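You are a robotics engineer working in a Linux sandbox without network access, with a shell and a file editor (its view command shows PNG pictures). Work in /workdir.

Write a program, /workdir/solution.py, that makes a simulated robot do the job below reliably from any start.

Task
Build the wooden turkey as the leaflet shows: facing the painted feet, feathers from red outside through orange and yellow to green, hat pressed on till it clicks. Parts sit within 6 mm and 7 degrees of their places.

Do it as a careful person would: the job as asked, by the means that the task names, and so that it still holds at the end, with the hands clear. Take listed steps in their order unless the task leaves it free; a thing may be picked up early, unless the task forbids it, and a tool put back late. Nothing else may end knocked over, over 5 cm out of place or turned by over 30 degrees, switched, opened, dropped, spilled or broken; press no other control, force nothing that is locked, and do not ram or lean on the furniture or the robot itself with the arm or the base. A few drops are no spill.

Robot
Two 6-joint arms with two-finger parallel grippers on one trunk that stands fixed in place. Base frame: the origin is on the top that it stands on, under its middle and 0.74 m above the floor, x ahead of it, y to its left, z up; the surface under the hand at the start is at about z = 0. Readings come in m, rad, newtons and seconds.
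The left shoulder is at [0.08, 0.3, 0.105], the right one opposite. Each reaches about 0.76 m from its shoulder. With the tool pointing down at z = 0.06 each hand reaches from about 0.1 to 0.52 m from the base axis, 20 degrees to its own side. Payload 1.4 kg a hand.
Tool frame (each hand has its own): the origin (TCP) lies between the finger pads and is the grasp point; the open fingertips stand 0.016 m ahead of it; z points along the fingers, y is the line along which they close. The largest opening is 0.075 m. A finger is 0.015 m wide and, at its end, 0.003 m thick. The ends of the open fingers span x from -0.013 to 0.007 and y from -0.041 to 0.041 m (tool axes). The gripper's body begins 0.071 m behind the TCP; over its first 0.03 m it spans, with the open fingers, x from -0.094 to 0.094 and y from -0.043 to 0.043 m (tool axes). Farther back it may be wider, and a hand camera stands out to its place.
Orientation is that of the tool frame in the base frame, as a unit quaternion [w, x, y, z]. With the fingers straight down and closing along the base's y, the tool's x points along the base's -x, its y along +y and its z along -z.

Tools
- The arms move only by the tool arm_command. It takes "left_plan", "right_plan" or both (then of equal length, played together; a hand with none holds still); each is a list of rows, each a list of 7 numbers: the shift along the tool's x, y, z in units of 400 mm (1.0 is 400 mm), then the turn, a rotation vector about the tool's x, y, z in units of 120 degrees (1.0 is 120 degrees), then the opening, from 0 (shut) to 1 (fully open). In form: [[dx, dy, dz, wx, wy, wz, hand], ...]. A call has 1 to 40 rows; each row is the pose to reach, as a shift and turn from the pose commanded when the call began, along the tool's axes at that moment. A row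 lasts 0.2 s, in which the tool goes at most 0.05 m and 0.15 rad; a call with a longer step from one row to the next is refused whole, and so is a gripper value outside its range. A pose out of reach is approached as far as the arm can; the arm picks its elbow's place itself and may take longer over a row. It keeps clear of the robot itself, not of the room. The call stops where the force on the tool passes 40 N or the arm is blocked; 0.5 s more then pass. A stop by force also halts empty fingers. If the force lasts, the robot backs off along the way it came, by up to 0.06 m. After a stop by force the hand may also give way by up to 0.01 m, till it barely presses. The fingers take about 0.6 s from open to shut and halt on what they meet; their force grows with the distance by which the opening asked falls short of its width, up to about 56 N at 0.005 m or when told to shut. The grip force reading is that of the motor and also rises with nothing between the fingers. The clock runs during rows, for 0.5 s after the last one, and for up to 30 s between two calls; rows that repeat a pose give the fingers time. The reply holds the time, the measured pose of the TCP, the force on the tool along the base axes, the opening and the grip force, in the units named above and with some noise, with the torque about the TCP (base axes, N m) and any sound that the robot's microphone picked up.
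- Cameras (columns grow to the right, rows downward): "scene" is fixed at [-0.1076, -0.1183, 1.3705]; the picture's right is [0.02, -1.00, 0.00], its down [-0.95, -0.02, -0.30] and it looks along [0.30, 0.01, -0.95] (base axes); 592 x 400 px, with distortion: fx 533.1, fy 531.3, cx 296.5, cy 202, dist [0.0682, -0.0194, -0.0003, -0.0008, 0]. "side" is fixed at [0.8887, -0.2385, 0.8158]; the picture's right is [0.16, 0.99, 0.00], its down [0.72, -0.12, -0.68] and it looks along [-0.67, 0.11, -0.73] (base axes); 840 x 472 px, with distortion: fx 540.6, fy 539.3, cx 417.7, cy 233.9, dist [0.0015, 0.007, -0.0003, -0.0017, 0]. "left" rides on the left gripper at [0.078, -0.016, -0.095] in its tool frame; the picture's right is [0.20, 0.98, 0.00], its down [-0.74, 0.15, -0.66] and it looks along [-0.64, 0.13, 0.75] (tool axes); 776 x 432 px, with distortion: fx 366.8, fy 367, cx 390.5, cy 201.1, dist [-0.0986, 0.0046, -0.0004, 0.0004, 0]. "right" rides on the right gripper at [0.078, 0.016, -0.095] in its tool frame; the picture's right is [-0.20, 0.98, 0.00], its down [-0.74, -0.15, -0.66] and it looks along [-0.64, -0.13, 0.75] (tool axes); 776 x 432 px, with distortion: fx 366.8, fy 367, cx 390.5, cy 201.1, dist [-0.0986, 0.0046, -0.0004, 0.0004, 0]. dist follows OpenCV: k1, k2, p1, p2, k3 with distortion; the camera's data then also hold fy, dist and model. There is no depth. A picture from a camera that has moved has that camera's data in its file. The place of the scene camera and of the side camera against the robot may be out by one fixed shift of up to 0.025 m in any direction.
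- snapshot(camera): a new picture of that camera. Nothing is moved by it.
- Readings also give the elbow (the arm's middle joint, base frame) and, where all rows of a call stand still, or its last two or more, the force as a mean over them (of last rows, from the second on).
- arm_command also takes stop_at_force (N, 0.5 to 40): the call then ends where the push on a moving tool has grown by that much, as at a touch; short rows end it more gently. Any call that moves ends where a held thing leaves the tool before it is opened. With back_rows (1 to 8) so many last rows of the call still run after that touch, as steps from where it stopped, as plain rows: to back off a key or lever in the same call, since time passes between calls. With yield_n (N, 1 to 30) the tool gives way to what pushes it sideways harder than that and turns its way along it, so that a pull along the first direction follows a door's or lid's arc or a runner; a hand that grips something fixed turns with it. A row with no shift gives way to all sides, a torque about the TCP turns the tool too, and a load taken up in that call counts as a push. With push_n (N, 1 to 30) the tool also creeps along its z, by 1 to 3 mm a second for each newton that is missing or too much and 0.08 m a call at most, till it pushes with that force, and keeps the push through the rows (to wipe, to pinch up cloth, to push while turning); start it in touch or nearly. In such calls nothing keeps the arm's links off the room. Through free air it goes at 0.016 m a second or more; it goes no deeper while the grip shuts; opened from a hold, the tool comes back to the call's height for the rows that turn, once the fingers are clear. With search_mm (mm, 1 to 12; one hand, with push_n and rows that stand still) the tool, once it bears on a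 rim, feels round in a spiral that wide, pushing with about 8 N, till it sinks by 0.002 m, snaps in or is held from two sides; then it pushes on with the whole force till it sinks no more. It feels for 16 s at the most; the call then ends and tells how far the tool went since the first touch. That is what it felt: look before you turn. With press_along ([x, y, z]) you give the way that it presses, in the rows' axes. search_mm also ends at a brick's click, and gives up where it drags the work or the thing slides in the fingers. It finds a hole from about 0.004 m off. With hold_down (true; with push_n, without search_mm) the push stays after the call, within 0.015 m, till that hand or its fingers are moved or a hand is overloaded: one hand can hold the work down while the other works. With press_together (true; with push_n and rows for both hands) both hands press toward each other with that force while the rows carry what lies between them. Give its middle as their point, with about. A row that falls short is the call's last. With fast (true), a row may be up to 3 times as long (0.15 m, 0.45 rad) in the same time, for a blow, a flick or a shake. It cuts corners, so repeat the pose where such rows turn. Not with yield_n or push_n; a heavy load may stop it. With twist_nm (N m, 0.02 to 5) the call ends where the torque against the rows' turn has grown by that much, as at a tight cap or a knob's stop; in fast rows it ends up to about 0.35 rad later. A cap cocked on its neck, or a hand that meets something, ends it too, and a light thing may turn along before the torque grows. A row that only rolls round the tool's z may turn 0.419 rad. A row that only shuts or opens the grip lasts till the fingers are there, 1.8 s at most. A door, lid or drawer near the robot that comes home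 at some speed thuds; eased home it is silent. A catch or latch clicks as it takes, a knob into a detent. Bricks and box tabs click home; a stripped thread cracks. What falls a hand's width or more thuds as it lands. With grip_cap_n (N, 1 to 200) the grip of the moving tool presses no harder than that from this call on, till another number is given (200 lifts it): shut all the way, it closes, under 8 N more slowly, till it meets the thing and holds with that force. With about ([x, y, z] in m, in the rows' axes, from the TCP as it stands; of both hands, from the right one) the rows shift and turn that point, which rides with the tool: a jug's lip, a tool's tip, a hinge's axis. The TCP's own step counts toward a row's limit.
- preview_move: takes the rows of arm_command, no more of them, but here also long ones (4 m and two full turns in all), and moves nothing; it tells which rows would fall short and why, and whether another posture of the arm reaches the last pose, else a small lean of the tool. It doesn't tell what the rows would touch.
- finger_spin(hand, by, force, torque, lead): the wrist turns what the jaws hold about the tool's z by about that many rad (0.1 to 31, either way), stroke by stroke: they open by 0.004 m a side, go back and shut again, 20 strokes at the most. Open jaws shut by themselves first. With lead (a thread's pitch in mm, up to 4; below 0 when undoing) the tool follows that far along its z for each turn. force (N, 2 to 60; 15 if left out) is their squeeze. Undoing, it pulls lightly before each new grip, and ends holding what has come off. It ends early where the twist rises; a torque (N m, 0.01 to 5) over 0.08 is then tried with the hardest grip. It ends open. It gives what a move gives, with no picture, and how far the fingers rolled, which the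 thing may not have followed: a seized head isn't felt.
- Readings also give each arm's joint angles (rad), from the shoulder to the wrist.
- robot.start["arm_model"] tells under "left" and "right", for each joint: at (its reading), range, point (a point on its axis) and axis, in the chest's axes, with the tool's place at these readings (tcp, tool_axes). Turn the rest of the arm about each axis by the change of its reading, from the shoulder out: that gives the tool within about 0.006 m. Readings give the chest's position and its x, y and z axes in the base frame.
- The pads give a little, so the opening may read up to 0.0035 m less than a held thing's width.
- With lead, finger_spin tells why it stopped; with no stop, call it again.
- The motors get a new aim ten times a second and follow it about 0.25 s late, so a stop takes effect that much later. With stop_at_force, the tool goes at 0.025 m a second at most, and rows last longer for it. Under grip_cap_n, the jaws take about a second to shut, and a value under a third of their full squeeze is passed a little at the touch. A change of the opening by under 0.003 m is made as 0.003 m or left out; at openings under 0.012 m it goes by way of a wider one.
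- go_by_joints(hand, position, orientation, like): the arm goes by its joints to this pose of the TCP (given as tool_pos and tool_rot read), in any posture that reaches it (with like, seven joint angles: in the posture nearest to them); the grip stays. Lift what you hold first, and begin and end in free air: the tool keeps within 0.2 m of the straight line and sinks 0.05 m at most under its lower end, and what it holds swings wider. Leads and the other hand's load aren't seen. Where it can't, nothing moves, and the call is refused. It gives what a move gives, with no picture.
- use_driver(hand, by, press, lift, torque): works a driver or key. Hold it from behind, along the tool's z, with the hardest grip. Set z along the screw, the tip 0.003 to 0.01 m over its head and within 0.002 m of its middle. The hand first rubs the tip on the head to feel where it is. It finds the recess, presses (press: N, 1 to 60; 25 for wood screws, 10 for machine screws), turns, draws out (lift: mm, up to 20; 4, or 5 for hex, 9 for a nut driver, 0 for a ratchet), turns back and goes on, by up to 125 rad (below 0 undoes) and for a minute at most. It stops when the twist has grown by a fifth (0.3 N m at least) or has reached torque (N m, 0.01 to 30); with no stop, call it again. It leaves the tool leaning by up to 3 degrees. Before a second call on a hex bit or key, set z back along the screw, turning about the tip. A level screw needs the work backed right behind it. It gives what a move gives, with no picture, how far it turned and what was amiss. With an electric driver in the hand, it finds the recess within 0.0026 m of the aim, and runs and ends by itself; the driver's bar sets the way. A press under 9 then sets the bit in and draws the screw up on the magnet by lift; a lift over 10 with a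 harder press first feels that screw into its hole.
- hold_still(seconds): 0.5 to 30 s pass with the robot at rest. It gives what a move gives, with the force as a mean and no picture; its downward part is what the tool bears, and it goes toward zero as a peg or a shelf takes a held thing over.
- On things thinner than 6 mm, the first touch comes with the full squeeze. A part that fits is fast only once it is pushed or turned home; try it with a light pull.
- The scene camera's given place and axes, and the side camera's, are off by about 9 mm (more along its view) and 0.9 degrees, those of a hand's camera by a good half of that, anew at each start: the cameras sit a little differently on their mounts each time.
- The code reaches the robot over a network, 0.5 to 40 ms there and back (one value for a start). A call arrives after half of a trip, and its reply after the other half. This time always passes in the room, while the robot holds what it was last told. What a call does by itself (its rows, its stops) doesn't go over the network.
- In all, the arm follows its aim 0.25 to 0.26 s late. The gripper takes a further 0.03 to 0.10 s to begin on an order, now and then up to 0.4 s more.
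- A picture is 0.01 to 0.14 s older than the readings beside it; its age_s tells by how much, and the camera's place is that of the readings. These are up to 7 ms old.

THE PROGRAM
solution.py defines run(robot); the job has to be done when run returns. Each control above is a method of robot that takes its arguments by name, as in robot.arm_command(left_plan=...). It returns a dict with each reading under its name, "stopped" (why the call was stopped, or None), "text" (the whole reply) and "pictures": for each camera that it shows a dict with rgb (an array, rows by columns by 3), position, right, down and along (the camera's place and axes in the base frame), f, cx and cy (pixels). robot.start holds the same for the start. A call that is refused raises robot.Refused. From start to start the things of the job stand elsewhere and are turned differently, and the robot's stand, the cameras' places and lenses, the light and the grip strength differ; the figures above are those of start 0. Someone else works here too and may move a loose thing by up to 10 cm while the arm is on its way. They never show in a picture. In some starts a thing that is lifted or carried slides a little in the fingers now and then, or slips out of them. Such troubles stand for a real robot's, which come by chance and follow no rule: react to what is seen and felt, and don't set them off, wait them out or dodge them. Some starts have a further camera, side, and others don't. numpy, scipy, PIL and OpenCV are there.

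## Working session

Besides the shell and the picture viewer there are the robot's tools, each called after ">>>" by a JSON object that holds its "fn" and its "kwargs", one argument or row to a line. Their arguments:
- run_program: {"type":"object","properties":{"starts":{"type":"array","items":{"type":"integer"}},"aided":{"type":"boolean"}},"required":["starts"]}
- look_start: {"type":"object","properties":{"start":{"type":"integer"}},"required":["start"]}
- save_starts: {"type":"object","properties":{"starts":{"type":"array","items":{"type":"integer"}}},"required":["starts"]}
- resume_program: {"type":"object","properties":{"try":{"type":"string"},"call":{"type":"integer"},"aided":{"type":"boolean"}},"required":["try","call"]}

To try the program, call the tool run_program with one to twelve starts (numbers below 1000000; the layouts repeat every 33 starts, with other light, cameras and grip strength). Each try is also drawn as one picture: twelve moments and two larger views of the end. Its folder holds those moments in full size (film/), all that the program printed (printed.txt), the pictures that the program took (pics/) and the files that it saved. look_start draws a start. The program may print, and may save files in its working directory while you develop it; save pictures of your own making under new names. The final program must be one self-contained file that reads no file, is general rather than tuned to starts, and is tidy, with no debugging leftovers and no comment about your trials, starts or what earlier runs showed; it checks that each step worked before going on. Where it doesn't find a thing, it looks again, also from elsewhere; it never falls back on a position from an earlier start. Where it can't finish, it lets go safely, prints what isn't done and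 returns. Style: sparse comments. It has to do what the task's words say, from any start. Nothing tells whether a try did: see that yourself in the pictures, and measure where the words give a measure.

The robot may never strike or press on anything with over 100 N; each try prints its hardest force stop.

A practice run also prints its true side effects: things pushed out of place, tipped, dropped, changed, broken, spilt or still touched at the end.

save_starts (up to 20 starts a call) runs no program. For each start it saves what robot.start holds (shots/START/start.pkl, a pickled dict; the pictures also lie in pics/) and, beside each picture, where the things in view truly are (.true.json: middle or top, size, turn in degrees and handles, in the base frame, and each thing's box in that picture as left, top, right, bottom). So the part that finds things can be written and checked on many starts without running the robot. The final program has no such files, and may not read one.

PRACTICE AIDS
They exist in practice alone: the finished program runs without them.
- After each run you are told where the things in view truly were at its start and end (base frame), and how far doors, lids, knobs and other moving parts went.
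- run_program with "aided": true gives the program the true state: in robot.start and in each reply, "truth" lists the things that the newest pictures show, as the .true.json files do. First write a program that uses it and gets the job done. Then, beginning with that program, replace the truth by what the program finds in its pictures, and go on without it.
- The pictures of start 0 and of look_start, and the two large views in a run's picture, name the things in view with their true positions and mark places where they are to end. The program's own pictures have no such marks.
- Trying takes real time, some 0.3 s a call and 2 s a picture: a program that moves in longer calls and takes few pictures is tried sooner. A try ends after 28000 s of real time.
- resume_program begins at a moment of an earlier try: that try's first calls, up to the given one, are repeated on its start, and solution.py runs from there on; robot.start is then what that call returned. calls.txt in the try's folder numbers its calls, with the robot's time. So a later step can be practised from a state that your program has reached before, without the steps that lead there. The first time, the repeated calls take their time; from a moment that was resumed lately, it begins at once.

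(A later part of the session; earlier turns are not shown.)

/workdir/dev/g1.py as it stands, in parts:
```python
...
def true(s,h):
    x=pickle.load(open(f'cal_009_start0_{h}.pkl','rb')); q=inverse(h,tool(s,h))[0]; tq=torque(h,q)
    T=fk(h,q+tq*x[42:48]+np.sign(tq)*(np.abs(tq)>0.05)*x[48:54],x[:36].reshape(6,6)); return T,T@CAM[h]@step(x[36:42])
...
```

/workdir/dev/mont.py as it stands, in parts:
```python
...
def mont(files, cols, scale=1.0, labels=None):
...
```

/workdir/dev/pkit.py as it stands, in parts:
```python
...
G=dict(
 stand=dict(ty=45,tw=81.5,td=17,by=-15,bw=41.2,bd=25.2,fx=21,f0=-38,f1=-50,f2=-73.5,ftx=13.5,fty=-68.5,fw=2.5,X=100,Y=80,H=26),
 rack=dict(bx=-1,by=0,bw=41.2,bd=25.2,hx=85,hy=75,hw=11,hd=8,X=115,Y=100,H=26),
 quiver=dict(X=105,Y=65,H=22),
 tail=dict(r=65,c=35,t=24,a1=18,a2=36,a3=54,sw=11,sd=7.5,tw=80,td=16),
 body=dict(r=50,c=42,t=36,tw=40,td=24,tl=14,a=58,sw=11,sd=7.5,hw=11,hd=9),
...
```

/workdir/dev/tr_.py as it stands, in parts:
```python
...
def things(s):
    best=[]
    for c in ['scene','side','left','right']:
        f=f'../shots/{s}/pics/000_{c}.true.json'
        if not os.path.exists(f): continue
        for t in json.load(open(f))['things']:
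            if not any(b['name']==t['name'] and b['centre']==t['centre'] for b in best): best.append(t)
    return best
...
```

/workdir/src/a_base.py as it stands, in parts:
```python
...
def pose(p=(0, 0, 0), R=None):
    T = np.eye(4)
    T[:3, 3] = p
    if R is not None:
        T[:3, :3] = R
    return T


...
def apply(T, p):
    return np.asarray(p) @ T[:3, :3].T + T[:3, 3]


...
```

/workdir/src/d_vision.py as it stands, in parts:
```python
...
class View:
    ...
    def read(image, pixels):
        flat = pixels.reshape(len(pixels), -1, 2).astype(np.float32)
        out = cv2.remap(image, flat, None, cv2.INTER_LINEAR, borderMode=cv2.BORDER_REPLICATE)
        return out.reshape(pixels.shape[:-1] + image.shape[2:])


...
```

```bash
cd /workdir; cat dev/pkit.py; cat dev/ex.py; cat dev/tr_.py; cat dev/fit.py; python -c "
import pickle;G=pickle.load(open('dev/G.pkl','rb'));print({k:round(float(v),2) for k,v in G.items()} if isinstance(G,dict) else G)"
```

```text
import sys; sys.path.insert(0,'/workdir/src')
from b_shapes import *
G=dict(
 stand=dict(ty=45,tw=81.5,td=17,by=-15,bw=41.2,bd=25.2,fx=21,f0=-38,f1=-50,f2=-73.5,ftx=13.5,fty=-68.5,fw=2.5,X=100,Y=80,H=26),
 rack=dict(bx=-1,by=0,bw=41.2,bd=25.2,hx=85,hy=75,hw=11,hd=8,X=115,Y=100,H=26),
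 quiver=dict(X=105,Y=65,H=22),
 tail=dict(r=65,c=35,t=24,a1=18,a2=36,a3=54,sw=11,sd=7.5,tw=80,td=16),
 body=dict(r=50,c=42,t=36,tw=40,td=24,tl=14,a=58,sw=11,sd=7.5,hw=11,hd=9),
 hat=dict(rb=22,hb=3,r0=14,r1=12,h=30,b1=10),
 head=dict(r=21,c=52.5,top=70.7,t=16,n0=8,n1=10.7,pr=4,ph=80,tw=9.5,td=8,tl=19.5,ex=8.5,ez=58,er=5),
 wing=dict(x0=-5,x1=-10,z1=4.5,x2=-12.5,z2=10.5,x3=-11,z3=22.5,x4=0,z4=31.5,x5=27,z5=31.6,x6=45,z6=25,x7=62,z7=13,x8=53,z8=4.8,x9=30,t=6,pw=10,pl=21,
    s=5,a0=23,a1=25.8,ax=42,az=18,b0=14.7,b1=17.7,bx=47,bz=13.6,c0=6.5,c1=9.7,cx=51,cz=9),
 feather=dict(x0=5,x1=14,z1=60,x2=16.2,z2=80,x3=16.4,z3=95,x4=13.2,z4=110,x5=8,z5=120,z6=124,t=6,qw=10,ql=18,r0=12,rw=2,d0=88,d1=98.5,d2=114,dw=5))
def stand(g):
    s=Shape().add(box((-g['X'],g['X']),(-g['Y'],g['Y']),(0,g['H'])),'stand')
    s.mark(at(0,g['ty'],g['H']),oblong(g['tw'],g['td']),'stand',-1).mark(at(0,g['by'],g['H']),oblong(g['bw'],g['bd']),'stand',-1)
    for x in (-g['fx'],g['fx']):
        w=g['fw']
        s.mark(at(x,0,g['H']),stroke((0,g['f0']),(0,g['f1']+2),w,w),'stand',1).mark(at(x,0,g['H']),stroke((0,g['f1']-6),(0,g['f2']),w,w),'stand',1)
        for k in (-1,1):
            a=np.array([0,g['f1']]); b=np.array([k*g['ftx'],g['fty']])
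            s.mark(at(x,0,g['H']),stroke(a+0.3*(b-a),b,w,w),'stand',1)
    return s.done()
def rack(g):
    s=Shape().add(box((-g['X'],g['X']),(-g['Y'],g['Y']),(0,g['H'])),'pine')
    return s.mark(at(g['bx'],g['by'],g['H']),oblong(g['bw'],g['bd']),'pine',-1).mark(at(g['hx'],g['hy'],g['H']),oblong(g['hw'],g['hd']),'pine',-1).done()
def quiver(g): return Shape().add(box((-g['X'],g['X']),(-g['Y'],g['Y']),(0,g['H'])),'pine').done()
def tail(g):
    s=Shape().add(plate([(g['r'],0),(-g['r'],0)]+arc(g['r'],g['c'],-90,90,41),g['t']),'pine').add(tenon(g['tw'],g['td'],14,1),'pine')
    for a in (0,g['a1'],g['a2'],g['a3'],-g['a1'],-g['a2'],-g['a3']):
        s.mark(at(0,0,g['c'],a)@at(0,0,g['r']),oblong(g['sw'],g['sd']),'pine',-1)
    return s.done()
def body(g):
    a=math.degrees(math.acos(-g['c']/g['r']))
    s=Shape().add(plate(arc(g['r'],g['c'],-a,a,61),g['t']),'body').add(tenon(g['tw'],g['td'],g['tl'],1),'body')
    for a in (g['a'],-g['a']): s.mark(at(0,0,g['c'],a)@at(0,0,g['r']),oblong(g['sw'],g['sd']),'body',-1)
    return s.mark(at(0,0,g['c']+g['r']),oblong(g['hw'],g['hd']),'body',-1).done()
def hat(g):
    s=Shape().add(drum((g['rb'],0),(g['rb'],g['hb'])),'black').add(drum((g['r0'],g['hb']),(g['r1'],g['h'])),'black')
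    return s.done()
def head(g):
    a=math.degrees(math.acos((g['top']-g['c'])/g['r']))
    s=Shape().add(plate(arc(g['r'],g['c'],a,360-a,31),g['t']),'head').add(plate(mirrored([(g['n0'],0),(g['n1'],35)]),g['t']),'head')
    s.add(tenon(g['tw'],g['td'],g['tl'],1),'head').add(drum((g['pr'],g['top']),(g['pr'],g['ph']),count=16),'wing')
    for k in (-1,1): s.mark(face(-g['t']/2),np.array(arc(g['er'],g['ez'],0,330,12))+[k*g['ex'],0],'head',1,2.5)
    return s.done()
def wing(g):
    s=Shape().add(plate([(g['x0'],0),(g['x9'],0)]+[(g[f'x{i}'],g[f'z{i}']) for i in range(1,9)],g['t']),'wing').add(tenon(g['pw'],g['t'],g['pl'],1),'wing')
    for y in (-1,1):
        for c in 'abc':
            a,b,t=np.array([(g['s'],g[c+'0']),(g['s'],g[c+'1']),(g[c+'x'],g[c+'z'])])
            s.mark(face(y*g['t']/2),[a,b,t],'wing',-1,2)
    return s.done()
def feather(g,paint='orange'):
    s=Shape().add(plate(mirrored([(g['x0'],0)]+[(g[f'x{i}'],g[f'z{i}']) for i in range(1,6)]+[(0,g['z6'])]),g['t']),paint).add(tenon(g['qw'],g['t'],g['ql'],1),paint)
    for y in (-1,1):
        s.mark(face(y*g['t']/2),stroke((0,g['r0']),(0,g['d0']),g['rw'],g['rw']),paint,1)
        s.mark(face(y*g['t']/2),mirrored([(0,g['d0']),(g['dw'],g['d1']),(0,g['d2'])]),paint,1,4)
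    return s.done()
def make(n,G):
    if n in('red','orange','yellow','green'): return feather(G['feather'],n)
    return globals()[n](G[n])
def group(n): return 'feather' if n in('red','orange','yellow','green') else n
ALL=['stand','rack','quiver','tail','body','hat','head','wing','red','orange','yellow','green']
"""exploration helpers (dev only)"""
import sys; sys.path.insert(0,'/workdir/src')
from a_base import *
import pickle
CAM={'left':step(np.array([0.078,-0.016,-0.095,-0.598,-0.489,1.304])),'right':step(np.array([0.078,0.016,-0.095,-0.5155,-0.634,1.689]))}
def spheres(hand,q):
    F=link_frames(hand,q); out=[];r=[]
    def add(i,p,rr): out.append(F[...,i,:3,:3]@np.array(p,float)+F[...,i,:3,3]); r.append(rr)
    for z in (0.1,0.18,0.264): add(1,[0,0,z],0.05)
    for z in (0.06,0.12,0.18,0.245): add(2,[-0.06,0,z],0.045)
    add(3,[-0.04,0,0.074],0.045); add(4,[0,0,0],0.045); add(5,[0,0,0.05],0.04)
    for y in (-1,1):
        add(6,[0,y*0.042,0.008],0.012); add(6,[-0.01,y*0.047,-0.02],0.02); add(6,[-0.03,y*0.05,-0.055],0.03); add(6,[-0.065,y*0.03,-0.08],0.03)
    add(6,CAMERA_AT[hand],0.025); add(6,[0.03,0,-0.11],0.025)
    return np.stack(out,-2),np.array(r)
def boxes(truth):
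    B=[]
    for t in truth:
        s=np.array(t['size'])/2; c=np.array(t['centre'])
        if t['tilt']>30: s=np.array([0.055,0.055,0.025])
        B.append((pose(c,rot(Z*rad(t['yaw']))),s))
    B.append((pose([0,1.0,0]),np.array([2,0.5,2])))
    B.append((pose([0,0,-0.5]),np.array([2,2,0.5])))
    B.append((pose([-0.1,0,0.3]),np.array([0.1,0.06,0.6])))
    return B
def clear(hand,q,B):
    P,r=spheres(hand,q); d=np.full(P.shape[:-2],1.0)
    for T,s in B:
        e=np.abs(apply(inv(T),P))-s
        d=np.minimum(d,(np.linalg.norm(np.maximum(e,0),axis=-1)+np.minimum(e.max(-1),0)-r).min(-1))
    return d
def line(a,b): 
    n=int(np.abs(a-b).max()/0.03)+2
    return a+np.linspace(0,1,n)[:,None]*(b-a)
rng=np.random.default_rng(0)
def plan(hand,a,b,B,m=0.02):
    m=min(m,clear(hand,a,B)-0.003,clear(hand,b,B)-0.003)
    ok=lambda u,v: clear(hand,line(u,v),B).min()>m
    if ok(a,b): return [a,b]
    for k in range(1500):
        s=0.2+k/1500
        u=np.clip(a+rng.normal(size=6)*s,Q_LOW+.05,Q_HIGH-.05); v=np.clip(b+rng.normal(size=6)*s,Q_LOW+.05,Q_HIGH-.05)
        u[0]=a[0];v[0]=b[0]
        if ok(a,u) and ok(v,b) and ok(u,v): return [a,u,v,b]
class Ex:
    def __init__(s,robot):
        s.robot=robot; s.last=robot.start; s.shots=[]; s.cmd={}
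        s.truth=robot.start['truth']; s.B=boxes(s.truth)
        if not any('leaf' in t['name'] for t in s.truth): s.B.append((pose([0.66,-0.15,0.13]),np.array([0.15,0.3,0.14])))
        for h in HANDS:
            T=forward(h,s.q(h)); s.last=robot.go_by_joints(hand=h,position=T[:3,3].tolist(),orientation=Rotation.from_matrix(T[:3,:3]).as_quat(scalar_first=True).tolist()); s.cmd[h]=T
        s.open={'left':1,'right':1}
    def q(s,h): return joints_of(h,s.last[h+'_joint angles'])
    def thing(s,n,k=0): return [t for t in s.truth if n in t['name']][k]
    def rows(s,h,Ts,**kw):
        for i in range(0,len(Ts),40):
            R=[]
            for T in Ts[i:i+40]:
                v=unstep(inv(s.cmd[h])@T); R.append([*(v[:3]/0.4),*(v[3:]/rad(120)),s.open[h]])
            s.last=s.robot.arm_command(**{h+'_plan':np.array(R).tolist()},**kw); s.cmd[h]=T
            if s.last['stopped']: print('STOP',s.last['stopped'])
    def go(s,h,q):
        o='left' if h=='right' else 'right'
        P,r=spheres(o,s.q(o)); B=s.B+[(pose(p),np.ones(3)*x*0.9) for p,x in zip(P,r)]
        p=plan(h,inverse(h,s.cmd[h])[0],q,B)
        if p is None: print('no path'); return False
        Ts=[]; last=s.cmd[h]
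        Q=np.concatenate([u+np.linspace(0,1,300)[:,None]*(v-u) for u,v in zip(p,p[1:])])
        for T in forward(h,Q):
            d,a=gap(last,T)
            if d>0.04 or a>0.13: Ts.append(T); last=T
        Ts+=[T]*5
        s.rows(h,Ts); return True
    def snap(s,c,tag):
        p=s.robot.snapshot(camera=c)['pictures'][c]
        s.shots.append(dict(tag=tag,cam=c,pic=p,q={h:s.q(h) for h in HANDS},cmd=dict(s.cmd),last={k:v for k,v in s.last.items() if k!='pictures'}))
        cv2.imwrite(f's{len(s.shots)-1:02d}_{tag}.png',p['rgb'][...,::-1])
    def view(s,h,target,az,el,dist,tag,tol=20):
        n=6000
        a=rad(az)+rng.uniform(-1,1,n)*rad(tol)/max(0.2,math.cos(rad(el))); e=rad(el)+rng.uniform(-1,1,n)*rad(tol)*0.6
        d=np.stack([np.cos(a)*np.cos(e),np.sin(a)*np.cos(e),np.sin(e)],-1)
        D=dist*rng.uniform(0.95,1.3,n); 
        ray=unit(np.stack([rng.uniform(0.1,0.3,n)*rng.choice([-1,1],n),rng.uniform(-0.25,-0.15,n),np.ones(n)],-1))
        def basis(z,y): x=unit(np.cross(y,z)); return np.stack([x,np.cross(z,x),z],-1)
        Rw=basis(-d,rng.normal(size=(n,3))); Rc=basis(ray,np.broadcast_to(Y,(n,3)))
        C=np.tile(np.eye(4),(n,1,1)); C[:,:3,:3]=Rw@np.swapaxes(Rc,1,2); C[:,:3,3]=np.array(target)+d*D[:,None]
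        q,room=inverse(h,C@inv(CAM[h])); ok=room>0.06
        o='left' if h=='right' else 'right'; P,r=spheres(o,s.q(o))
        if ok.any(): ok[ok]=clear(h,q[ok],s.B+[(pose(p),np.ones(3)*x*0.9) for p,x in zip(P,r)]+[(pose(target),np.ones(3)*0.03)])>0.018
        if not ok.any(): print('no view',tag,az,el); return
        d0=np.array([math.cos(rad(az))*math.cos(rad(el)),math.sin(rad(az))*math.cos(rad(el)),math.sin(rad(el))])
        cost=np.linalg.norm(d-d0,axis=1)+D/dist; cost[~ok]=99
        if s.go(h,q[cost.argmin()]): s.snap(h,tag)
    def lin(s,h,T,v=0.02,**kw):
        d,a=gap(s.cmd[h],T); n=int(max(d/v,a/0.1))+1
        s.rows(h,[blend(s.cmd[h],T,(i+1)/n) for i in range(n)]+[T]*3,**kw)
    def grip(s,h,o): s.open[h]=o; s.rows(h,[s.cmd[h]]*6); print('grip',s.last[h+'_gripper_width'],s.last[h+'_gripper_force'])
    def save(s): pickle.dump(dict(shots=s.shots,truth=s.truth),open('shots.pkl','wb'))
import json,os,pickle,numpy as np
ss=sorted(int(s) for s in os.listdir('../shots'))
def things(s):
    best=[]
    for c in ['scene','side','left','right']:
        f=f'../shots/{s}/pics/000_{c}.true.json'
        if not os.path.exists(f): continue
        for t in json.load(open(f))['things']:
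            if not any(b['name']==t['name'] and b['centre']==t['centre'] for b in best): best.append(t)
    return best
if __name__=='__main__':
  for n in ['turkey stand','turkey body','turkey head','turkey hat','parts holder','feather holder']:
    print(n)
    print(' | '.join(f"{s}:{t['centre'][0]:.2f},{t['centre'][1]:.2f},{t['centre'][2]:.3f} y{t['yaw']:.0f} t{t['tilt']}" for s in ss for t in things(s) if t['name']==n))
  print(set((t['name'],tuple(t['size'])) for s in ss for t in things(s)))
import sys; sys.path.insert(0,'/workdir/src')
from d_vision import *
import c_kit, pickle, time
from mont import mont
np.set_printoptions(precision=2,suppress=True,linewidth=170)
rng=np.random.default_rng(0)
CAM={'left':step(np.array([0.078,-0.016,-0.095,-0.598,-0.489,1.304])),'right':step(np.array([0.078,0.016,-0.095,-0.5155,-0.634,1.689]))}
def adj(T):
    A=np.zeros((6,6)); R=T[:3,:3]; A[:3,:3]=A[3:,3:]=R; A[:3,3:]=skew(T[:3,3])@R; return A
def fingers(w):
    s=Shape()
    for g in (-1,1):
        s.add([(x,g*(w*500+y),z) for x,y,z in [(-15,-3,20),(12,-3,20),(12,8,20),(-15,8,20),(15,-3,-75),(15,32,-60),(15,32,-75),(-95,-3,-75),(-95,20,-75)]],'black',False)
    s.add(box((-90,12),(-50,50),(-110,-70)),'black',False)
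    return s.done()
def refine(outs,poses,modes,z,iters=(3,2,1.2,1.0)):
    """poses[k]@step(modes[k]@z), z ~ N(0,1)"""
    for spread in iters:
        for o,T,m in zip(outs,poses,modes): o.measure(T@step(m@z),spread)
        for it in range(3):
            H=np.eye(len(z)); b=-z.copy()
            for o,T,m in zip(outs,poses,modes):
                r,J=o.residuals(T@step(m@z)); J=J@m
                w=o.quality*o.weight/(1+(r/(0.5*spread))**2)**2/0.5**2
                H+=J.T@(J*w[:,None]); b+=J.T@(w*r)
            z=z+np.linalg.solve(H,b)
    return z
def draw(view,outs,poses,scale=2,crop=True):
    im=cv2.resize(view.rgb[...,::-1].astype(np.uint8),None,fx=scale,fy=scale,interpolation=cv2.INTER_CUBIC)
    for o,T in zip(outs,poses):
        px=(o.pixels(T)+0.5)*scale-0.5
        try: r=o.residuals(T)[0]; good=(np.abs(r)<1.2)&(o.quality>0.2)
        except Exception: good=np.ones(len(px),bool)
        for p,g,v in zip(px,good,o.vague): cv2.circle(im,tuple(np.rint(p*8).astype(int)),8,((255,255,0) if v else (0,255,0)) if g else (255,0,255),-1,cv2.LINE_AA,3)
    return im
def rectify(view,T,x,y,ppm):
    """T: plane frame in camera. x,y ranges mm; returns image with y up and mm grid"""
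    xs=np.arange(x[0],x[1],1/ppm); ys=np.arange(y[1],y[0],-1/ppm)
    P=np.stack([*np.meshgrid(xs,ys),np.zeros((len(ys),len(xs)))],-1)/1000
    im=cv2.remap(view.rgb,view.pixel(apply(T,P)).astype(np.float32),None,cv2.INTER_CUBIC)
    im=np.clip(im*1.5,0,255).astype(np.uint8)[...,::-1].copy(); g=im.copy()
    for a in range(int(math.ceil(x[0]/10))*10,int(x[1]),10):
        c=int((a-x[0])*ppm); g[:,c]=(255,255,0); cv2.putText(im,str(a),(c-8,12),0,0.35,(0,255,255),1); cv2.putText(g,str(a),(c-8,12),0,0.35,(0,255,255),1)
    for a in range(int(math.ceil(y[0]/10+0.01))*10,int(y[1]),10):
        c=int((y[1]-a)*ppm); g[c]=(255,255,0); cv2.putText(im,str(a),(0,c+4),0,0.35,(0,255,255),1); cv2.putText(g,str(a),(0,c+4),0,0.35,(0,255,255),1)
    return cv2.addWeighted(im,0.65,g,0.35,0)
NAMES={'turkey stand':'stand','tail block':'tail','turkey body':'body','turkey wing':'wing','turkey head':'head','turkey hat':'hat','feather holder':'quiver','parts holder':'rack'}
def truth_poses(truth,S):
    out=[]
    for t in truth:
        n=NAMES.get(t['name'],'feather' if 'feather' in t['name'] else None)
        if n is None: continue
        R=rot(Z*rad(t['yaw']))
        if t['tilt']>30: R=R@rot(X*rad(t['tilt'] if t['tilt']<89 or n!='head' else -90))
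        key=t['name'].split()[0] if n=='feather' and t['name'].split()[0] in S else n
        out.append((key,pose(t['centre'],R)@pose(-S[key].middle)))
    return outTraceback (most recent call last):
  File "<string>", line 2, in <module>
    import pickle;G=pickle.load(open('dev/G.pkl','rb'));print({k:round(float(v),2) for k,v in G.items()} if isinstance(G,dict) else G)
                                                                       ~~~~~^^^
TypeError: float() argument must be a string or a real number, not 'dict'
```

```bash
cd /workdir; python -c "
import pickle;G=pickle.load(open('dev/G.pkl','rb'))
for n,g in G.items(): print(n,{k:round(float(v),1) for k,v in g.items()})
"; cat dev/k1.py; cat dev/k5.py; cat dev/g2.py; cat dev/mont.py
```

```text
stand {'ty': 44.9, 'tw': 81.1, 'td': 17.1, 'by': -15.3, 'bw': 41.0, 'bd': 24.9, 'fx': 20.8, 'f0': -37.8, 'f1': -50.0, 'f2': -72.9, 'ftx': 13.6, 'fty': -68.2, 'fw': 2.0, 'X': 99.9, 'Y': 79.8, 'H': 23.8}
rack {'bx': -0.0, 'by': -0.1, 'bw': 41.6, 'bd': 25.5, 'hx': 85.1, 'hy': 75.0, 'hw': 10.7, 'hd': 7.2, 'X': 114.9, 'Y': 100.1, 'H': 25.1}
quiver {'X': 105.2, 'Y': 65.0, 'H': 21.6}
tail {'r': 64.6, 'c': 34.5, 't': 23.8, 'a1': 16.9, 'a2': 33.1, 'a3': 49.2, 'sw': 10.1, 'sd': 7.0, 'tw': 80.0, 'td': 16.0}
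body {'r': 49.6, 'c': 41.5, 't': 35.5, 'tw': 39.7, 'td': 23.9, 'tl': 14.1, 'a': 57.0, 'sw': 6.4, 'sd': 6.8, 'hw': 10.2, 'hd': 6.9}
hat {'rb': 22.1, 'hb': 2.8, 'r0': 14.6, 'r1': 12.0, 'h': 29.5, 'b1': 10.0}
head {'r': 20.9, 'c': 51.9, 'top': 70.4, 't': 15.5, 'n0': 7.9, 'n1': 10.6, 'pr': 4.0, 'ph': 78.9, 'tw': 9.0, 'td': 6.1, 'tl': 20.4, 'ex': 7.5, 'ez': 57.1, 'er': 4.7}
wing {'x0': -5.2, 'x1': -9.7, 'z1': 4.7, 'x2': -12.8, 'z2': 8.6, 'x3': -11.9, 'z3': 22.8, 'x4': 0.0, 'z4': 31.8, 'x5': 20.1, 'z5': 32.4, 'x6': 45.8, 'z6': 24.1, 'x7': 61.3, 'z7': 12.4, 'x8': 51.1, 'z8': 4.8, 'x9': 30.1, 't': 6.0, 'pw': 8.9, 'pl': 20.5, 's': 3.9, 'a0': 22.9, 'a1': 25.8, 'ax': 49.9, 'az': 15.8, 'b0': 14.8, 'b1': 17.7, 'bx': 55.5, 'bz': 12.3, 'c0': 6.9, 'c1': 9.7, 'cx': 60.1, 'cz': 8.7}
feather {'x0': 3.6, 'x1': 13.0, 'z1': 55.9, 'x2': 16.3, 'z2': 82.2, 'x3': 16.3, 'z3': 96.4, 'x4': 13.2, 'z4': 110.5, 'x5': 7.2, 'z5': 121.1, 'z6': 125.9, 't': 5.8, 'qw': 9.0, 'ql': 15.7, 'r0': 15.8, 'rw': 1.9, 'd0': 86.7, 'd1': 99.4, 'd2': 115.0, 'dw': 5.0}
from fit import *
from scipy.optimize import least_squares
np.set_printoptions(precision=1,suppress=True,linewidth=190)
cams=pickle.load(open('cams2.pkl','rb'))
MASS=[(1,[0,0,0.13],1.3),(2,[-0.055,0,0.125],0.9),(3,[-0.04,0,0.06],0.45),(4,[0,0,0.03],0.38),(5,[0.005,0,0.09],0.6)]
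def torque(h,q):
    F=link_frames(h,q); t=np.zeros(6)
    for l,p,m in MASS:
        P=apply(F[l],p)
        for j in range(l+1): t[j]+=F[j][:3,AXES[j]]@np.cross(P-F[j][:3,3],[0,0,-9.81*m])
    return t
def tool(s,h): return pose(s['last'][h+'_tool_pos'],Rotation.from_quat(s['last'][h+'_tool_rot'],scalar_first=True).as_matrix())
for run in ['009_start0','009_start5']:
    D=pickle.load(open(f'/workdir/runs/{run}/shots.pkl','rb'))
    for h in HANDS:
        ks=[k for k,s in enumerate(D['shots']) if s['cam']==h and cams[run,k][0]>0.85 and cams[run,k][2]>250 and (k>40 or k%4==0)]
        Q=np.array([inverse(h,tool(D['shots'][k],h))[0] for k in ks]); C=[cams[run,k][1] for k in ks]; tq=np.array([torque(h,q) for q in Q])
        QC=np.array([inverse(h,D['shots'][k]['cmd'][h])[0] for k in ks])
        dirs=np.array([np.tanh((D['shots'][k]['q'][h]-D['shots'][k-1]['q'][h])/0.004) for k in ks])
        def res(x,mode,prior=True):
            dq=x[:6]+0*Q
            if mode>=1: dq=dq+tq*x[12:18]
            if mode>=2: dq=dq+np.tanh(tq/0.05)*x[18:24]
            if mode>=3: dq=dq+dirs*x[24:30]*(np.abs(tq)<0.1)
            B=step(x[30:36]*([1,1,0,0,0,1] if mode<4 else 1))
            if mode>=5: dq=dq+Q*x[36:42]
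            r=np.array([unstep(inv(B@forward(h,q+d)@CAM[h]@step(x[6:12]))@c) for q,d,c in zip(Q,dq,C)])
            if not prior: return r
            return np.r_[(r/[1e-3,1e-3,1e-3,3e-3,3e-3,3e-3]).ravel(),x[:6]/0.03,x[6:9]/0.004,x[9:12]/0.015,x[12:18]/0.02,x[18:30]/0.01,x[30:33]/0.001,x[33:36]/0.005,x[36:]/0.01]
        print(run,h,len(ks),'raw rms',np.sqrt((res(np.zeros(42),0,False)**2).mean(0))*1000)
        for mode in range(6):
            x=least_squares(res,np.zeros(42),args=(mode,),loss='soft_l1').x
            print(mode,'rms',np.sqrt((res(x,mode,False)**2).mean(0))*1000)
            if mode in(3,5): print('   off',x[:6]*1e3,'mount',x[6:12]*1e3,'base',x[30:36]*1e3,'\n   flex',x[12:18]*1e3,'sign',x[18:24]*1e3,'dir',x[24:30]*1e3,x[36:]*1e3)
        print('|cmd-q|',np.median(np.abs(QC-Q),0)*1e3,np.abs(QC-Q).max(0)*1e3)
exec(open('k1.py').read().split("for run in")[0])
def fk(h,q,E):
    T=pose(FOOT[h])
    for i,a in enumerate(AXES): T=T@pose(LINKS[i])@step(E[i])@turn(np.eye(3)[a],q[i])
    return T@pose(TCP)
for run in ['009_start0','009_start5']:
    D=pickle.load(open(f'/workdir/runs/{run}/shots.pkl','rb'))
    for h in HANDS:
        ks=[k for k,s in enumerate(D['shots']) if s['cam']==h and cams[run,k][0]>0.85 and cams[run,k][2]>250 and (k>40 or k%4==0)]
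        Q=np.array([inverse(h,tool(D['shots'][k],h))[0] for k in ks]); C=[cams[run,k][1] for k in ks]; tq=np.array([torque(h,q) for q in Q])
        dirs=np.array([np.tanh((D['shots'][k]['q'][h]-D['shots'][k-1]['q'][h])/0.004) for k in ks])
        side=np.where(np.abs(tq)>0.05,np.sign(tq),-dirs)
        def res(x,prior=True):
            E=x[:36].reshape(6,6); dq=tq*x[42:48]+side*x[48:54]
            r=np.array([unstep(inv(fk(h,q+d,E)@CAM[h]@step(x[36:42]))@c) for q,d,c in zip(Q,dq,C)])
            if not prior: return r
            sg=np.tile([0.005]*3+[0.005]*3,(6,1)); sg[range(6),3+np.array(AXES)]=0.05
            return np.r_[(r/[.5e-3,.5e-3,.5e-3,2e-3,2e-3,2e-3]).ravel(),(E/sg).ravel(),x[36:39]/0.004,x[39:42]/0.01,x[42:48]/0.005,(x[48:]-0.003)/0.003]
        x=least_squares(res,np.zeros(54),loss='soft_l1').x
        print(run,h,len(ks),'rms',np.sqrt((res(x,False)**2).mean(0))*1000,'mount',x[36:42]*1e3,'flex',x[42:48]*1e3,'side',x[48:]*1e3)
        print(x[:36].reshape(6,6)*1e3)
        err=np.array([(c@inv(CAM[h]@step(x[36:42])))[:3,3]-forward(h,q)[:3,3] for q,c in zip(Q,C)]); print('tcp err',err.mean(0)*1e3,err.std(0)*1e3)
        pickle.dump(x,open(f'cal_{run}_{h}.pkl','wb'))
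from fit import *
import copy,os,tr_
from scipy.spatial import cKDTree
F0=dict(z0=15,p0=6,m0=-6,y0=2.7,z1=-3,p1=7,m1=-21,y1=7,z2=-30,p2=8,m2=-46,y2=16,z3=-56,p3=8.5,y3=25,z4=-66,y4=26,c3=4)
def finger(g,s):
    def ring(z,p,m,y,ym,c): return [(p,s*y,z),(p,s*c,z),(p-2*c-0.5,0,z),(m,0,z),(m,s*ym,z)]
    R=[ring(g['z0'],g['p0'],g['m0'],g['y0'],g['y0'],0.3),ring(g['z1'],g['p1'],g['m1'],g['y1'],g['y1']*0.8,0.4),ring(g['z2'],g['p2'],g['m2'],g['y2'],g['y2']*0.7,g['c3']*0.5),
       ring(g['z3'],g['p3'],-70,g['y3'],18,g['c3']),ring(g['z4'],g['p3'],-70,g['y4'],20,g['c3']+0.5)]
    sh=Shape().add(R[0]+R[1],'black').add(R[1]+R[2]+R[3]+R[4],'black')
    sh.done(); sh.rank[(sh.points[:,2]<-0.0645)|(sh.points[:,0]<-0.046)]=1e9
    return sh
BLOCK=Shape().add(box((-95,8),(-50,50),(-90,-67)),'black',False).done()
F=pickle.load(open('F.pkl','rb')) if os.path.exists('F.pkl') else dict(F0)
pics=[]
for s in tr_.ss:
    S=pickle.load(open(f'../shots/{s}/start.pkl','rb'))
    for h in HANDS: pics.append(dict(id=(s,h),h=h,w=S[h+'_gripper_width'],v=View(h,S['pictures'][h],np.array([0.05,0.05,4.9,1])*0.1)))
for s in pickle.load(open('/workdir/runs/011_start0/shots.pkl','rb'))['shots']:
    h=s['cam']
    if h!='side': pics.append(dict(id=(0,h),h=h,w=s['last'][h+'_gripper_width'],v=View(h,s['pic'],np.array([0.05,0.05,4.9,1])*0.1)))
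M=pickle.load(open('M.pkl','rb')) if os.path.exists('M.pkl') else {p['id']:np.zeros(6) for p in pics}
SG=np.array([0.0035]*3+[0.006]*3)
ids={i:6*j for j,i in enumerate(M)}; pid={p:6*len(M)+j for j,p in enumerate(F)}; N=6*len(M)+len(F)
for it,spread in enumerate([6,5,4,3,2,1.5,1.2,1]):
    S={s:finger(F,s) for s in (-1,1)}; dP={}
    for s in S:
        out=[]
        for p in F:
            F2=dict(F); F2[p]+=0.01; s2=finger(F2,s)
            key=lambda s:np.hstack([s.points,(s.n1+s.n2)*0.003,np.abs(unit(s.tangent))*0.003])
            j=cKDTree(key(s2)).query(key(S[s]))[1]; d=(s2.points[j]-S[s].points)/0.01
            t=unit(S[s].tangent); d-=t*(d*t).sum(1,keepdims=True); d[np.linalg.norm(d,axis=1)>0.004]=0; out.append(d)
        dP[s]=np.stack(out,-1)
    H=np.zeros((N,N)); b=np.zeros(N); tot=[]
    for i,o in ids.items(): H[o:o+6,o:o+6]+=np.diag(1/SG**2); b[o:o+6]-=M[i]/SG**2
    for p,o in pid.items(): H[o,o]+=1/3**2+1; b[o]-=(F[p]-F0[p])/3**2
    for pc in pics:
        def setup():
            C=inv(CAM[pc['h']]@step(M[pc['id']])); Ts=[C@pose([0,s*pc['w']/2,0]) for s in S]
            scene=[(S[s],T) for s,T in zip(S,Ts)]+[(BLOCK,C)]
            outs=[Outline(pc['v'],S[s],T,scene,4) for s,T in zip(S,Ts)]
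            for o in outs: o.weight[o.vague]=0
            return Ts,outs
        Ts,outs=setup()
        if it in(0,2) and pc['w']>0.07:
            modes=[-adj(inv(T))@np.diag(SG) for T in Ts]; z=search(outs,Ts,modes,rng); M[pc['id']]=M[pc['id']]+z*SG; Ts,outs=setup()
        pc['outs'],pc['Ts']=outs,Ts
        for s,T,o in zip(S,Ts,outs):
            o.measure(T,spread); r,J=o.residuals(T)
            Jf=np.hstack([-J@adj(inv(T)),np.einsum('ni,nip->np',J[:,:3],dP[s][o.index])]); ix=np.r_[ids[pc['id']]:ids[pc['id']]+6,list(pid.values())]
            w=o.quality*o.weight/(1+(r/(0.6*spread))**2)**2/2**2
            H[np.ix_(ix,ix)]+=Jf.T@(Jf*w[:,None]); b[ix]+=Jf.T@(w*r); tot.append(r[(o.quality>0.2)&(o.weight>0)])
    dx=np.linalg.solve(H,b)
    for i,o in ids.items(): M[i]=M[i]+dx[o:o+6]
    for p,o in pid.items(): F[p]+=dx[o]
    r=np.concatenate(tot); print(it,len(r),np.median(np.abs(r)).round(3),(np.abs(r)<1).mean().round(3),end=' | ')
sd=np.sqrt(np.diag(np.linalg.inv(H))); print(); print(' '.join(f'{p}={F[p]:.2f}({sd[o]:.1f})' for p,o in pid.items()))
for h in HANDS:
    m=np.array([M[i] for i in M if i[1]==h])*1e3; print(h,m.mean(0),m.std(0),'start0',M[0,h]*1e3,'start5',M[5,h]*1e3,sd[ids[5,h]:ids[5,h]+6]*1e3)
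pickle.dump(F,open('F.pkl','wb')); pickle.dump(M,open('M.pkl','wb'))
cv2.imwrite('a.png',mont([draw(p['v'],p['outs'],p['Ts'],1.5)[150:,100:1100] for p in (pics[2],pics[9],pics[60],pics[63],pics[66],pics[69])],2))
import cv2, numpy as np, sys, glob
def mont(files, cols, scale=1.0, labels=None):
    ims=[cv2.imread(f) if isinstance(f,str) else f for f in files]
    ims=[cv2.resize(i,None,fx=scale,fy=scale,interpolation=cv2.INTER_CUBIC if scale>1 else cv2.INTER_AREA) for i in ims]
    h=max(i.shape[0] for i in ims); w=max(i.shape[1] for i in ims)
    rows=(len(ims)+cols-1)//cols
    out=np.zeros((rows*h,cols*w,3),np.uint8)
    for k,i in enumerate(ims):
        r,c=divmod(k,cols); out[r*h:r*h+i.shape[0],c*w:c*w+i.shape[1]]=i
        if labels: cv2.putText(out,str(labels[k]),(c*w+4,r*h+18),0,0.6,(0,255,255),2)
    return out
```

View /workdir/start0/pics/000_scene.png

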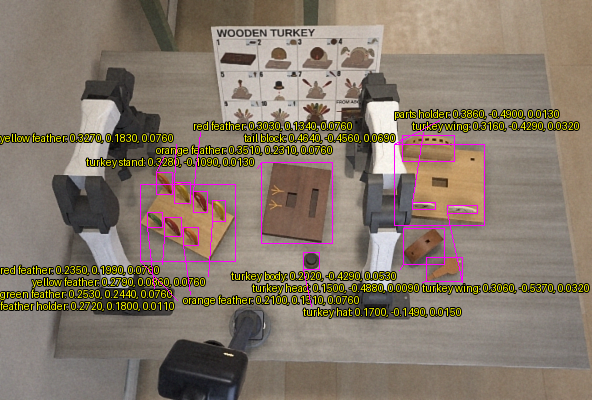

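View /workdir/start0/pics/000_side.png

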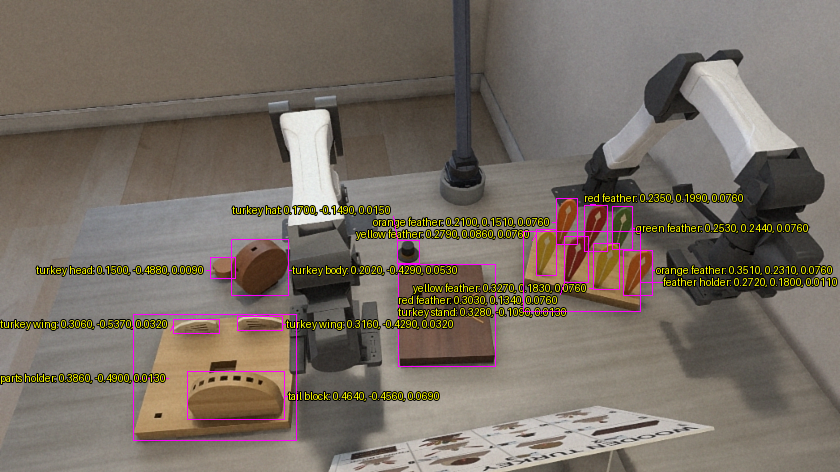

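```bash
cd /workdir/dev; cat > t6.py <<'E'
from fit import *
import tr_,collections
print(tr_.things(0)[:3]); print(open('../shots/0/pics/000_scene.true.json').read()[-900:])
R=collections.defaultdict(list)
for s in tr_.ss:
    T=tr_.things(s)
    for par,keys in (('feather holder',['red feather','orange feather','yellow feather','green feather']),('parts holder',['tail block','turkey wing'])):
        p=[t for t in T if t['name']==par][0]; P=pose(p['centre'],rot(Z*rad(p['yaw'])))
        for t in T:
            if t['name'] in keys:
                l=apply(inv(P),t['centre'])*1000
                R[par,t['name'],round(l[0]/27),round(l[1]/45)].append([*l,(t['yaw']-p['yaw']+90)%360-90,t['tilt']])
for k in sorted(R): a=np.array(R[k]); print(k,len(a),a.mean(0),a.std(0))
print(set((t['name'],tuple(t['size'])) for s in tr_.ss for t in tr_.things(s)))
for n in ('turkey head','turkey body','turkey hat'): print(n,[(t['tilt'],t['centre'][2]) for s in tr_.ss for t in tr_.things(s) if t['name']==n])
E
python t6.py; ls ../runs/005_start16 | head -50
```

```text
[{'name': 'turkey stand', 'centre': [0.328, -0.109, 0.013], 'size': [0.2, 0.16, 0.026], 'yaw': 173.0, 'tilt': 0, 'foot_top_z': [0.0, 0.026], 'box': [261, 162, 332, 243]}, {'name': 'tail block', 'centre': [0.464, -0.456, 0.069], 'size': [0.13, 0.024, 0.114], 'yaw': -95.0, 'tilt': 0, 'foot_top_z': [0.012, 0.126], 'box': [402, 135, 454, 161]}, {'name': 'turkey body', 'centre': [0.202, -0.429, 0.053], 'size': [0.1, 0.036, 0.106], 'yaw': 127.0, 'tilt': 0, 'foot_top_z': [0.0, 0.106], 'box': [403, 228, 444, 264]}]
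5, 0.147], "box": [174, 182, 190, 203]}, {"name": "orange feather", "centre": [0.21, 0.151, 0.076], "size": [0.033, 0.006, 0.142], "yaw": -117.0, "tilt": 2, "foot_top_z": [0.005, 0.147], "box": [183, 227, 198, 245]}, {"name": "red feather", "centre": [0.303, 0.134, 0.076], "size": [0.033, 0.006, 0.142], "yaw": -117.0, "tilt": 2, "foot_top_z": [0.005, 0.147], "box": [193, 191, 207, 212]}, {"name": "turkey hat", "centre": [0.17, -0.149, 0.015], "size": [0.044, 0.044, 0.03], "yaw": 123.0, "tilt": 0, "foot_top_z": [0.0, 0.03], "box": [303, 252, 319, 269]}, {"name": "feather holder", "centre": [0.272, 0.18, 0.011], "size": [0.21, 0.13, 0.022], "yaw": -117.0, "tilt": 0, "foot_top_z": [0.0, 0.022], "box": [140, 184, 235, 261]}, {"name": "parts holder", "centre": [0.386, -0.49, 0.013], "size": [0.23, 0.2, 0.026], "yaw": -95.0, "tilt": 0, "foot_top_z": [0.0, 0.026], "box": [394, 144, 484, 225]}]}
calls.txt
film
film.png
pics
printed.txt
s00_tail.png
s01_tail.png
s02_tail.png
s03_tail.png
s04_tail.png
s05_tail.png
s06_tail.png
s07_wing.png
s08_wing.png
s09_wing.png
s10_wing.png
s11_body.png
s12_body.png
s13_body.png
s14_head.png
s15_head.png
s16_parts holder.png
s17_hat.png
s18_hat.png
s19_hat.png
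s20_hat.png
s21_orange.png
s22_orange.png
s23_orange.png
s24_feather holder.png
s25_feather holder.png
s26_feather holder.png
s27_feather holder.png
shots.pkl
solution.pyTraceback (most recent call last):
  File "/workdir/dev/t6.py", line 8, in <module>
    p=[t for t in T if t['name']==par][0]; P=pose(p['centre'],rot(Z*rad(p['yaw'])))
      ~~~~~~~~~~~~~~~~~~~~~~~~~~~~~~~~^^^
IndexError: list index out of range
```

```bash
cd /workdir/dev; sed -i "s/        p=\[t for t in T if t\['name'\]==par\]\[0\]; P=/        if not any(t['name']==par for t in T): print('no',par,s,len(T)); continue\n        p=[t for t in T if t['name']==par][0]; P=/" t6.py; python t6.py | tail -n +3 | cut -c1-900
```

```text
no parts holder 5 16
no parts holder 9 16
no parts holder 10 16
no parts holder 20 16
no parts holder 23 16
no feather holder 24 16
no feather holder 25 16
no parts holder 28 16
no feather holder 29 16
('feather holder', 'green feather', -2, -1) 27 [-53.48 -42.25  65.     0.     2.41] [1.81 0.91 0.   0.   1.16]
('feather holder', 'orange feather', -3, 1) 27 [-80.7   47.99  65.    -0.07   2.37] [1.42 0.83 0.   0.26 1.19]
('feather holder', 'orange feather', 2, -1) 27 [ 53.87 -42.24  65.     0.     2.04] [0.42 0.43 0.   0.   0.19]
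('feather holder', 'red feather', 0, -1) 27 [  0.05 -42.23  65.     0.     2.15] [1.01 0.34 0.   0.   0.59]
('feather holder', 'red feather', 1, 1) 27 [26.7  47.89 65.    0.04  2.44] [1.43 0.79 0.   0.19 1.17]
('feather holder', 'yellow feather', -1, 1) 27 [-27.1   47.78  65.     0.     2.3 ] [1.33 0.47 0.   0.   0.94]
('feather holder', 'yellow feather', 3, 1) 27 [80.98 47.79 65.    0.    2.15] [0.71 0.58 0.   0.   0.59]
('parts holder', 'tail block', -2, 2) 5 [-40.64  74.8   56.     0.     0.  ] [0.03 0.52 0.   0.   0.  ]
('parts holder', 'tail block', -1, 2) 19 [-39.94  74.96  56.     0.     0.  ] [0.37 0.33 0.   0.   0.  ]
('parts holder', 'turkey wing', -2, -2) 24 [-54.41 -75.04  19.   180.     0.  ] [0.55 0.38 0.   0.   0.  ]
('parts holder', 'turkey wing', 2, -2) 24 [ 54.64 -74.82  19.     0.     0.  ] [0.55 0.55 0.   0.   0.  ]
{('feather holder', (0.21, 0.13, 0.022)), ('turkey wing', (0.075, 0.006, 0.054)), ('yellow feather', (0.033, 0.006, 0.142)), ('red feather', (0.033, 0.006, 0.142)), ('turkey hat', (0.044, 0.044, 0.03)), ('turkey leaflet', (0.42, 0.193, 0.265)), ('orange feather', (0.033, 0.006, 0.142)), ('turkey stand', (0.2, 0.16, 0.026)), ('turkey head', (0.042, 0.026, 0.1)), ('parts holder', (0.23, 0.2, 0.026)), ('green feather', (0.033, 0.006, 0.142)), ('tail block', (0.13, 0.024, 0.114)), ('turkey body', (0.1, 0.036, 0.106))}
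turkey head [(78, 0.009), (78, 0.009), (78, 0.009), (78, 0.009), (90, 0.013), (78, 0.009), (83, 0.01), (78, 0.009), (78, 0.009), (78, 0.009), (78, 0.009), (83, 0.01), (78, 0.009), (80, 0.012), (78, 0.009), (78, 0.009), (78, 0.009), (78, 0.009), (78, 0.009), (78, 0.009), (78, 0.009), (78, 0.009), (78, 0.009), (78, 0.009), (78, 0.009), (78, 0.009), (78, 0.009), (78, 0.009), (78, 0.009), (78, 0.009)]
turkey body [(0, 0.053), (0, 0.053), (0, 0.053), (0, 0.053), (90, 0.018), (0, 0.053), (0, 0.053), (0, 0.053), (0, 0.053), (0, 0.053), (0, 0.053), (0, 0.053), (0, 0.053), (0, 0.053), (0, 0.053), (0, 0.053), (0, 0.053), (0, 0.053), (0, 0.053), (0, 0.053), (0, 0.053), (4, 0.054), (0, 0.053), (0, 0.053), (0, 0.053), (0, 0.053), (0, 0.053), (0, 0.053), (0, 0.053), (0, 0.053)]
turkey hat [(0, 0.015), (0, 0.015), (0, 0.015), (0, 0.015), (0, 0.015), (0, 0.015), (0, 0.015), (0, 0.015), (0, 0.015), (0, 0.015), (0, 0.015), (0, 0.015), (0, 0.015), (0, 0.015), (0, 0.015), (0, 0.015), (0, 0.015), (0, 0.015), (0, 0.015), (0, 0.015), (0, 0.015), (0, 0.015), (0, 0.015), (0, 0.015), (0, 0.015), (0, 0.015), (0, 0.015), (0, 0.015), (0, 0.015), (0, 0.015)]
```

```bash
cd /workdir/dev; ls ../runs/005_start4 ../runs/007_start16 | tr '\n' ' '; python mont.py 2>/dev/null; python - <<'E'
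from mont import *
import glob
fs=sorted(glob.glob('../runs/005_start4/s*head*.png'))[:4]+sorted(glob.glob('../runs/005_start16/s*hat*.png'))[:2]
cv2.imwrite('a.png',mont(fs,2,1.0))
E
```

```text
../runs/005_start4: calls.txt film film.png pics printed.txt s00_body.png s01_body.png s02_body.png s03_body.png s04_body.png s05_stand.png s06_stand.png s07_stand.png s08_stand.png s09_stand.png shots.pkl solution.py  ../runs/007_start16: calls.txt film film.png pics printed.txt s00_leaflet.png s01_leaflet.png s02_leaflet.png s03_winggrip.png s04_wingheld.png s05_wing.png s06_wing.png s07_wing.png s08_wing.png s09_headgrip.png s10_headheld.png s11_head.png s12_head.png s13_head.png s14_head.png s15_hatgrip.png s16_hatheld.png s17_orangegrip.png s18_orangeheld.png s19_orange.png s20_orange.png s21_orange.png s22_orange.png s23_tailgrip.png s24_tailheld.png s25_tail.png s26_tail.png s27_tail.png s28_tail.png shots.pkl solution.py 
```

View /workdir/dev/a.png

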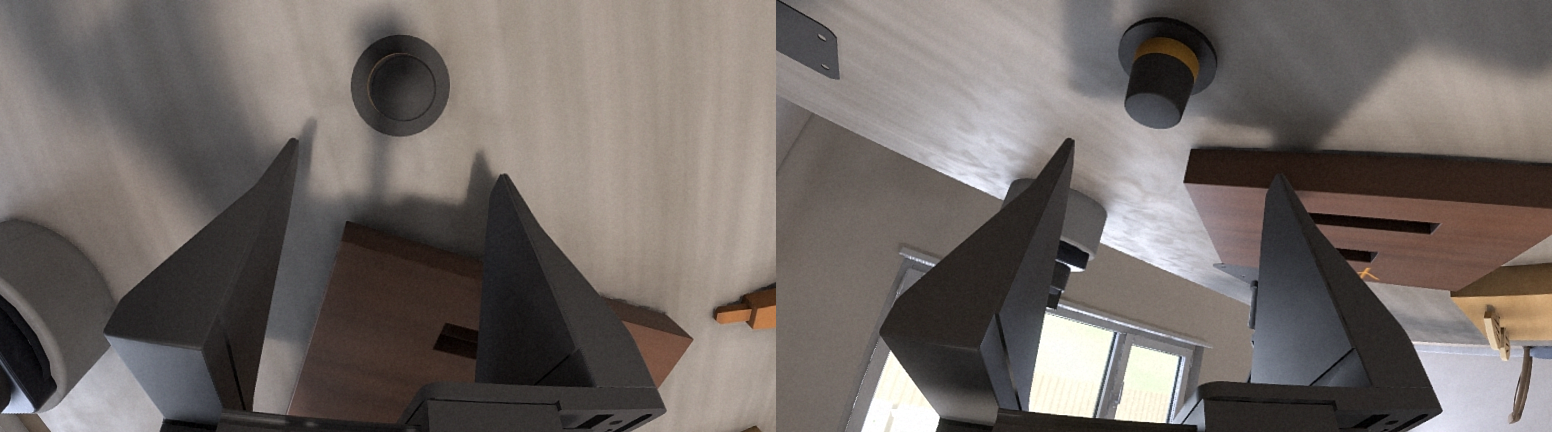

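```bash
cd /workdir/dev; python - <<'E'
from mont import *
import glob
fs=sorted(glob.glob('../runs/007_start16/s*head*.png'))
cv2.imwrite('a.png',mont(fs,2,1.0))
E
```

```text
(no output)
```

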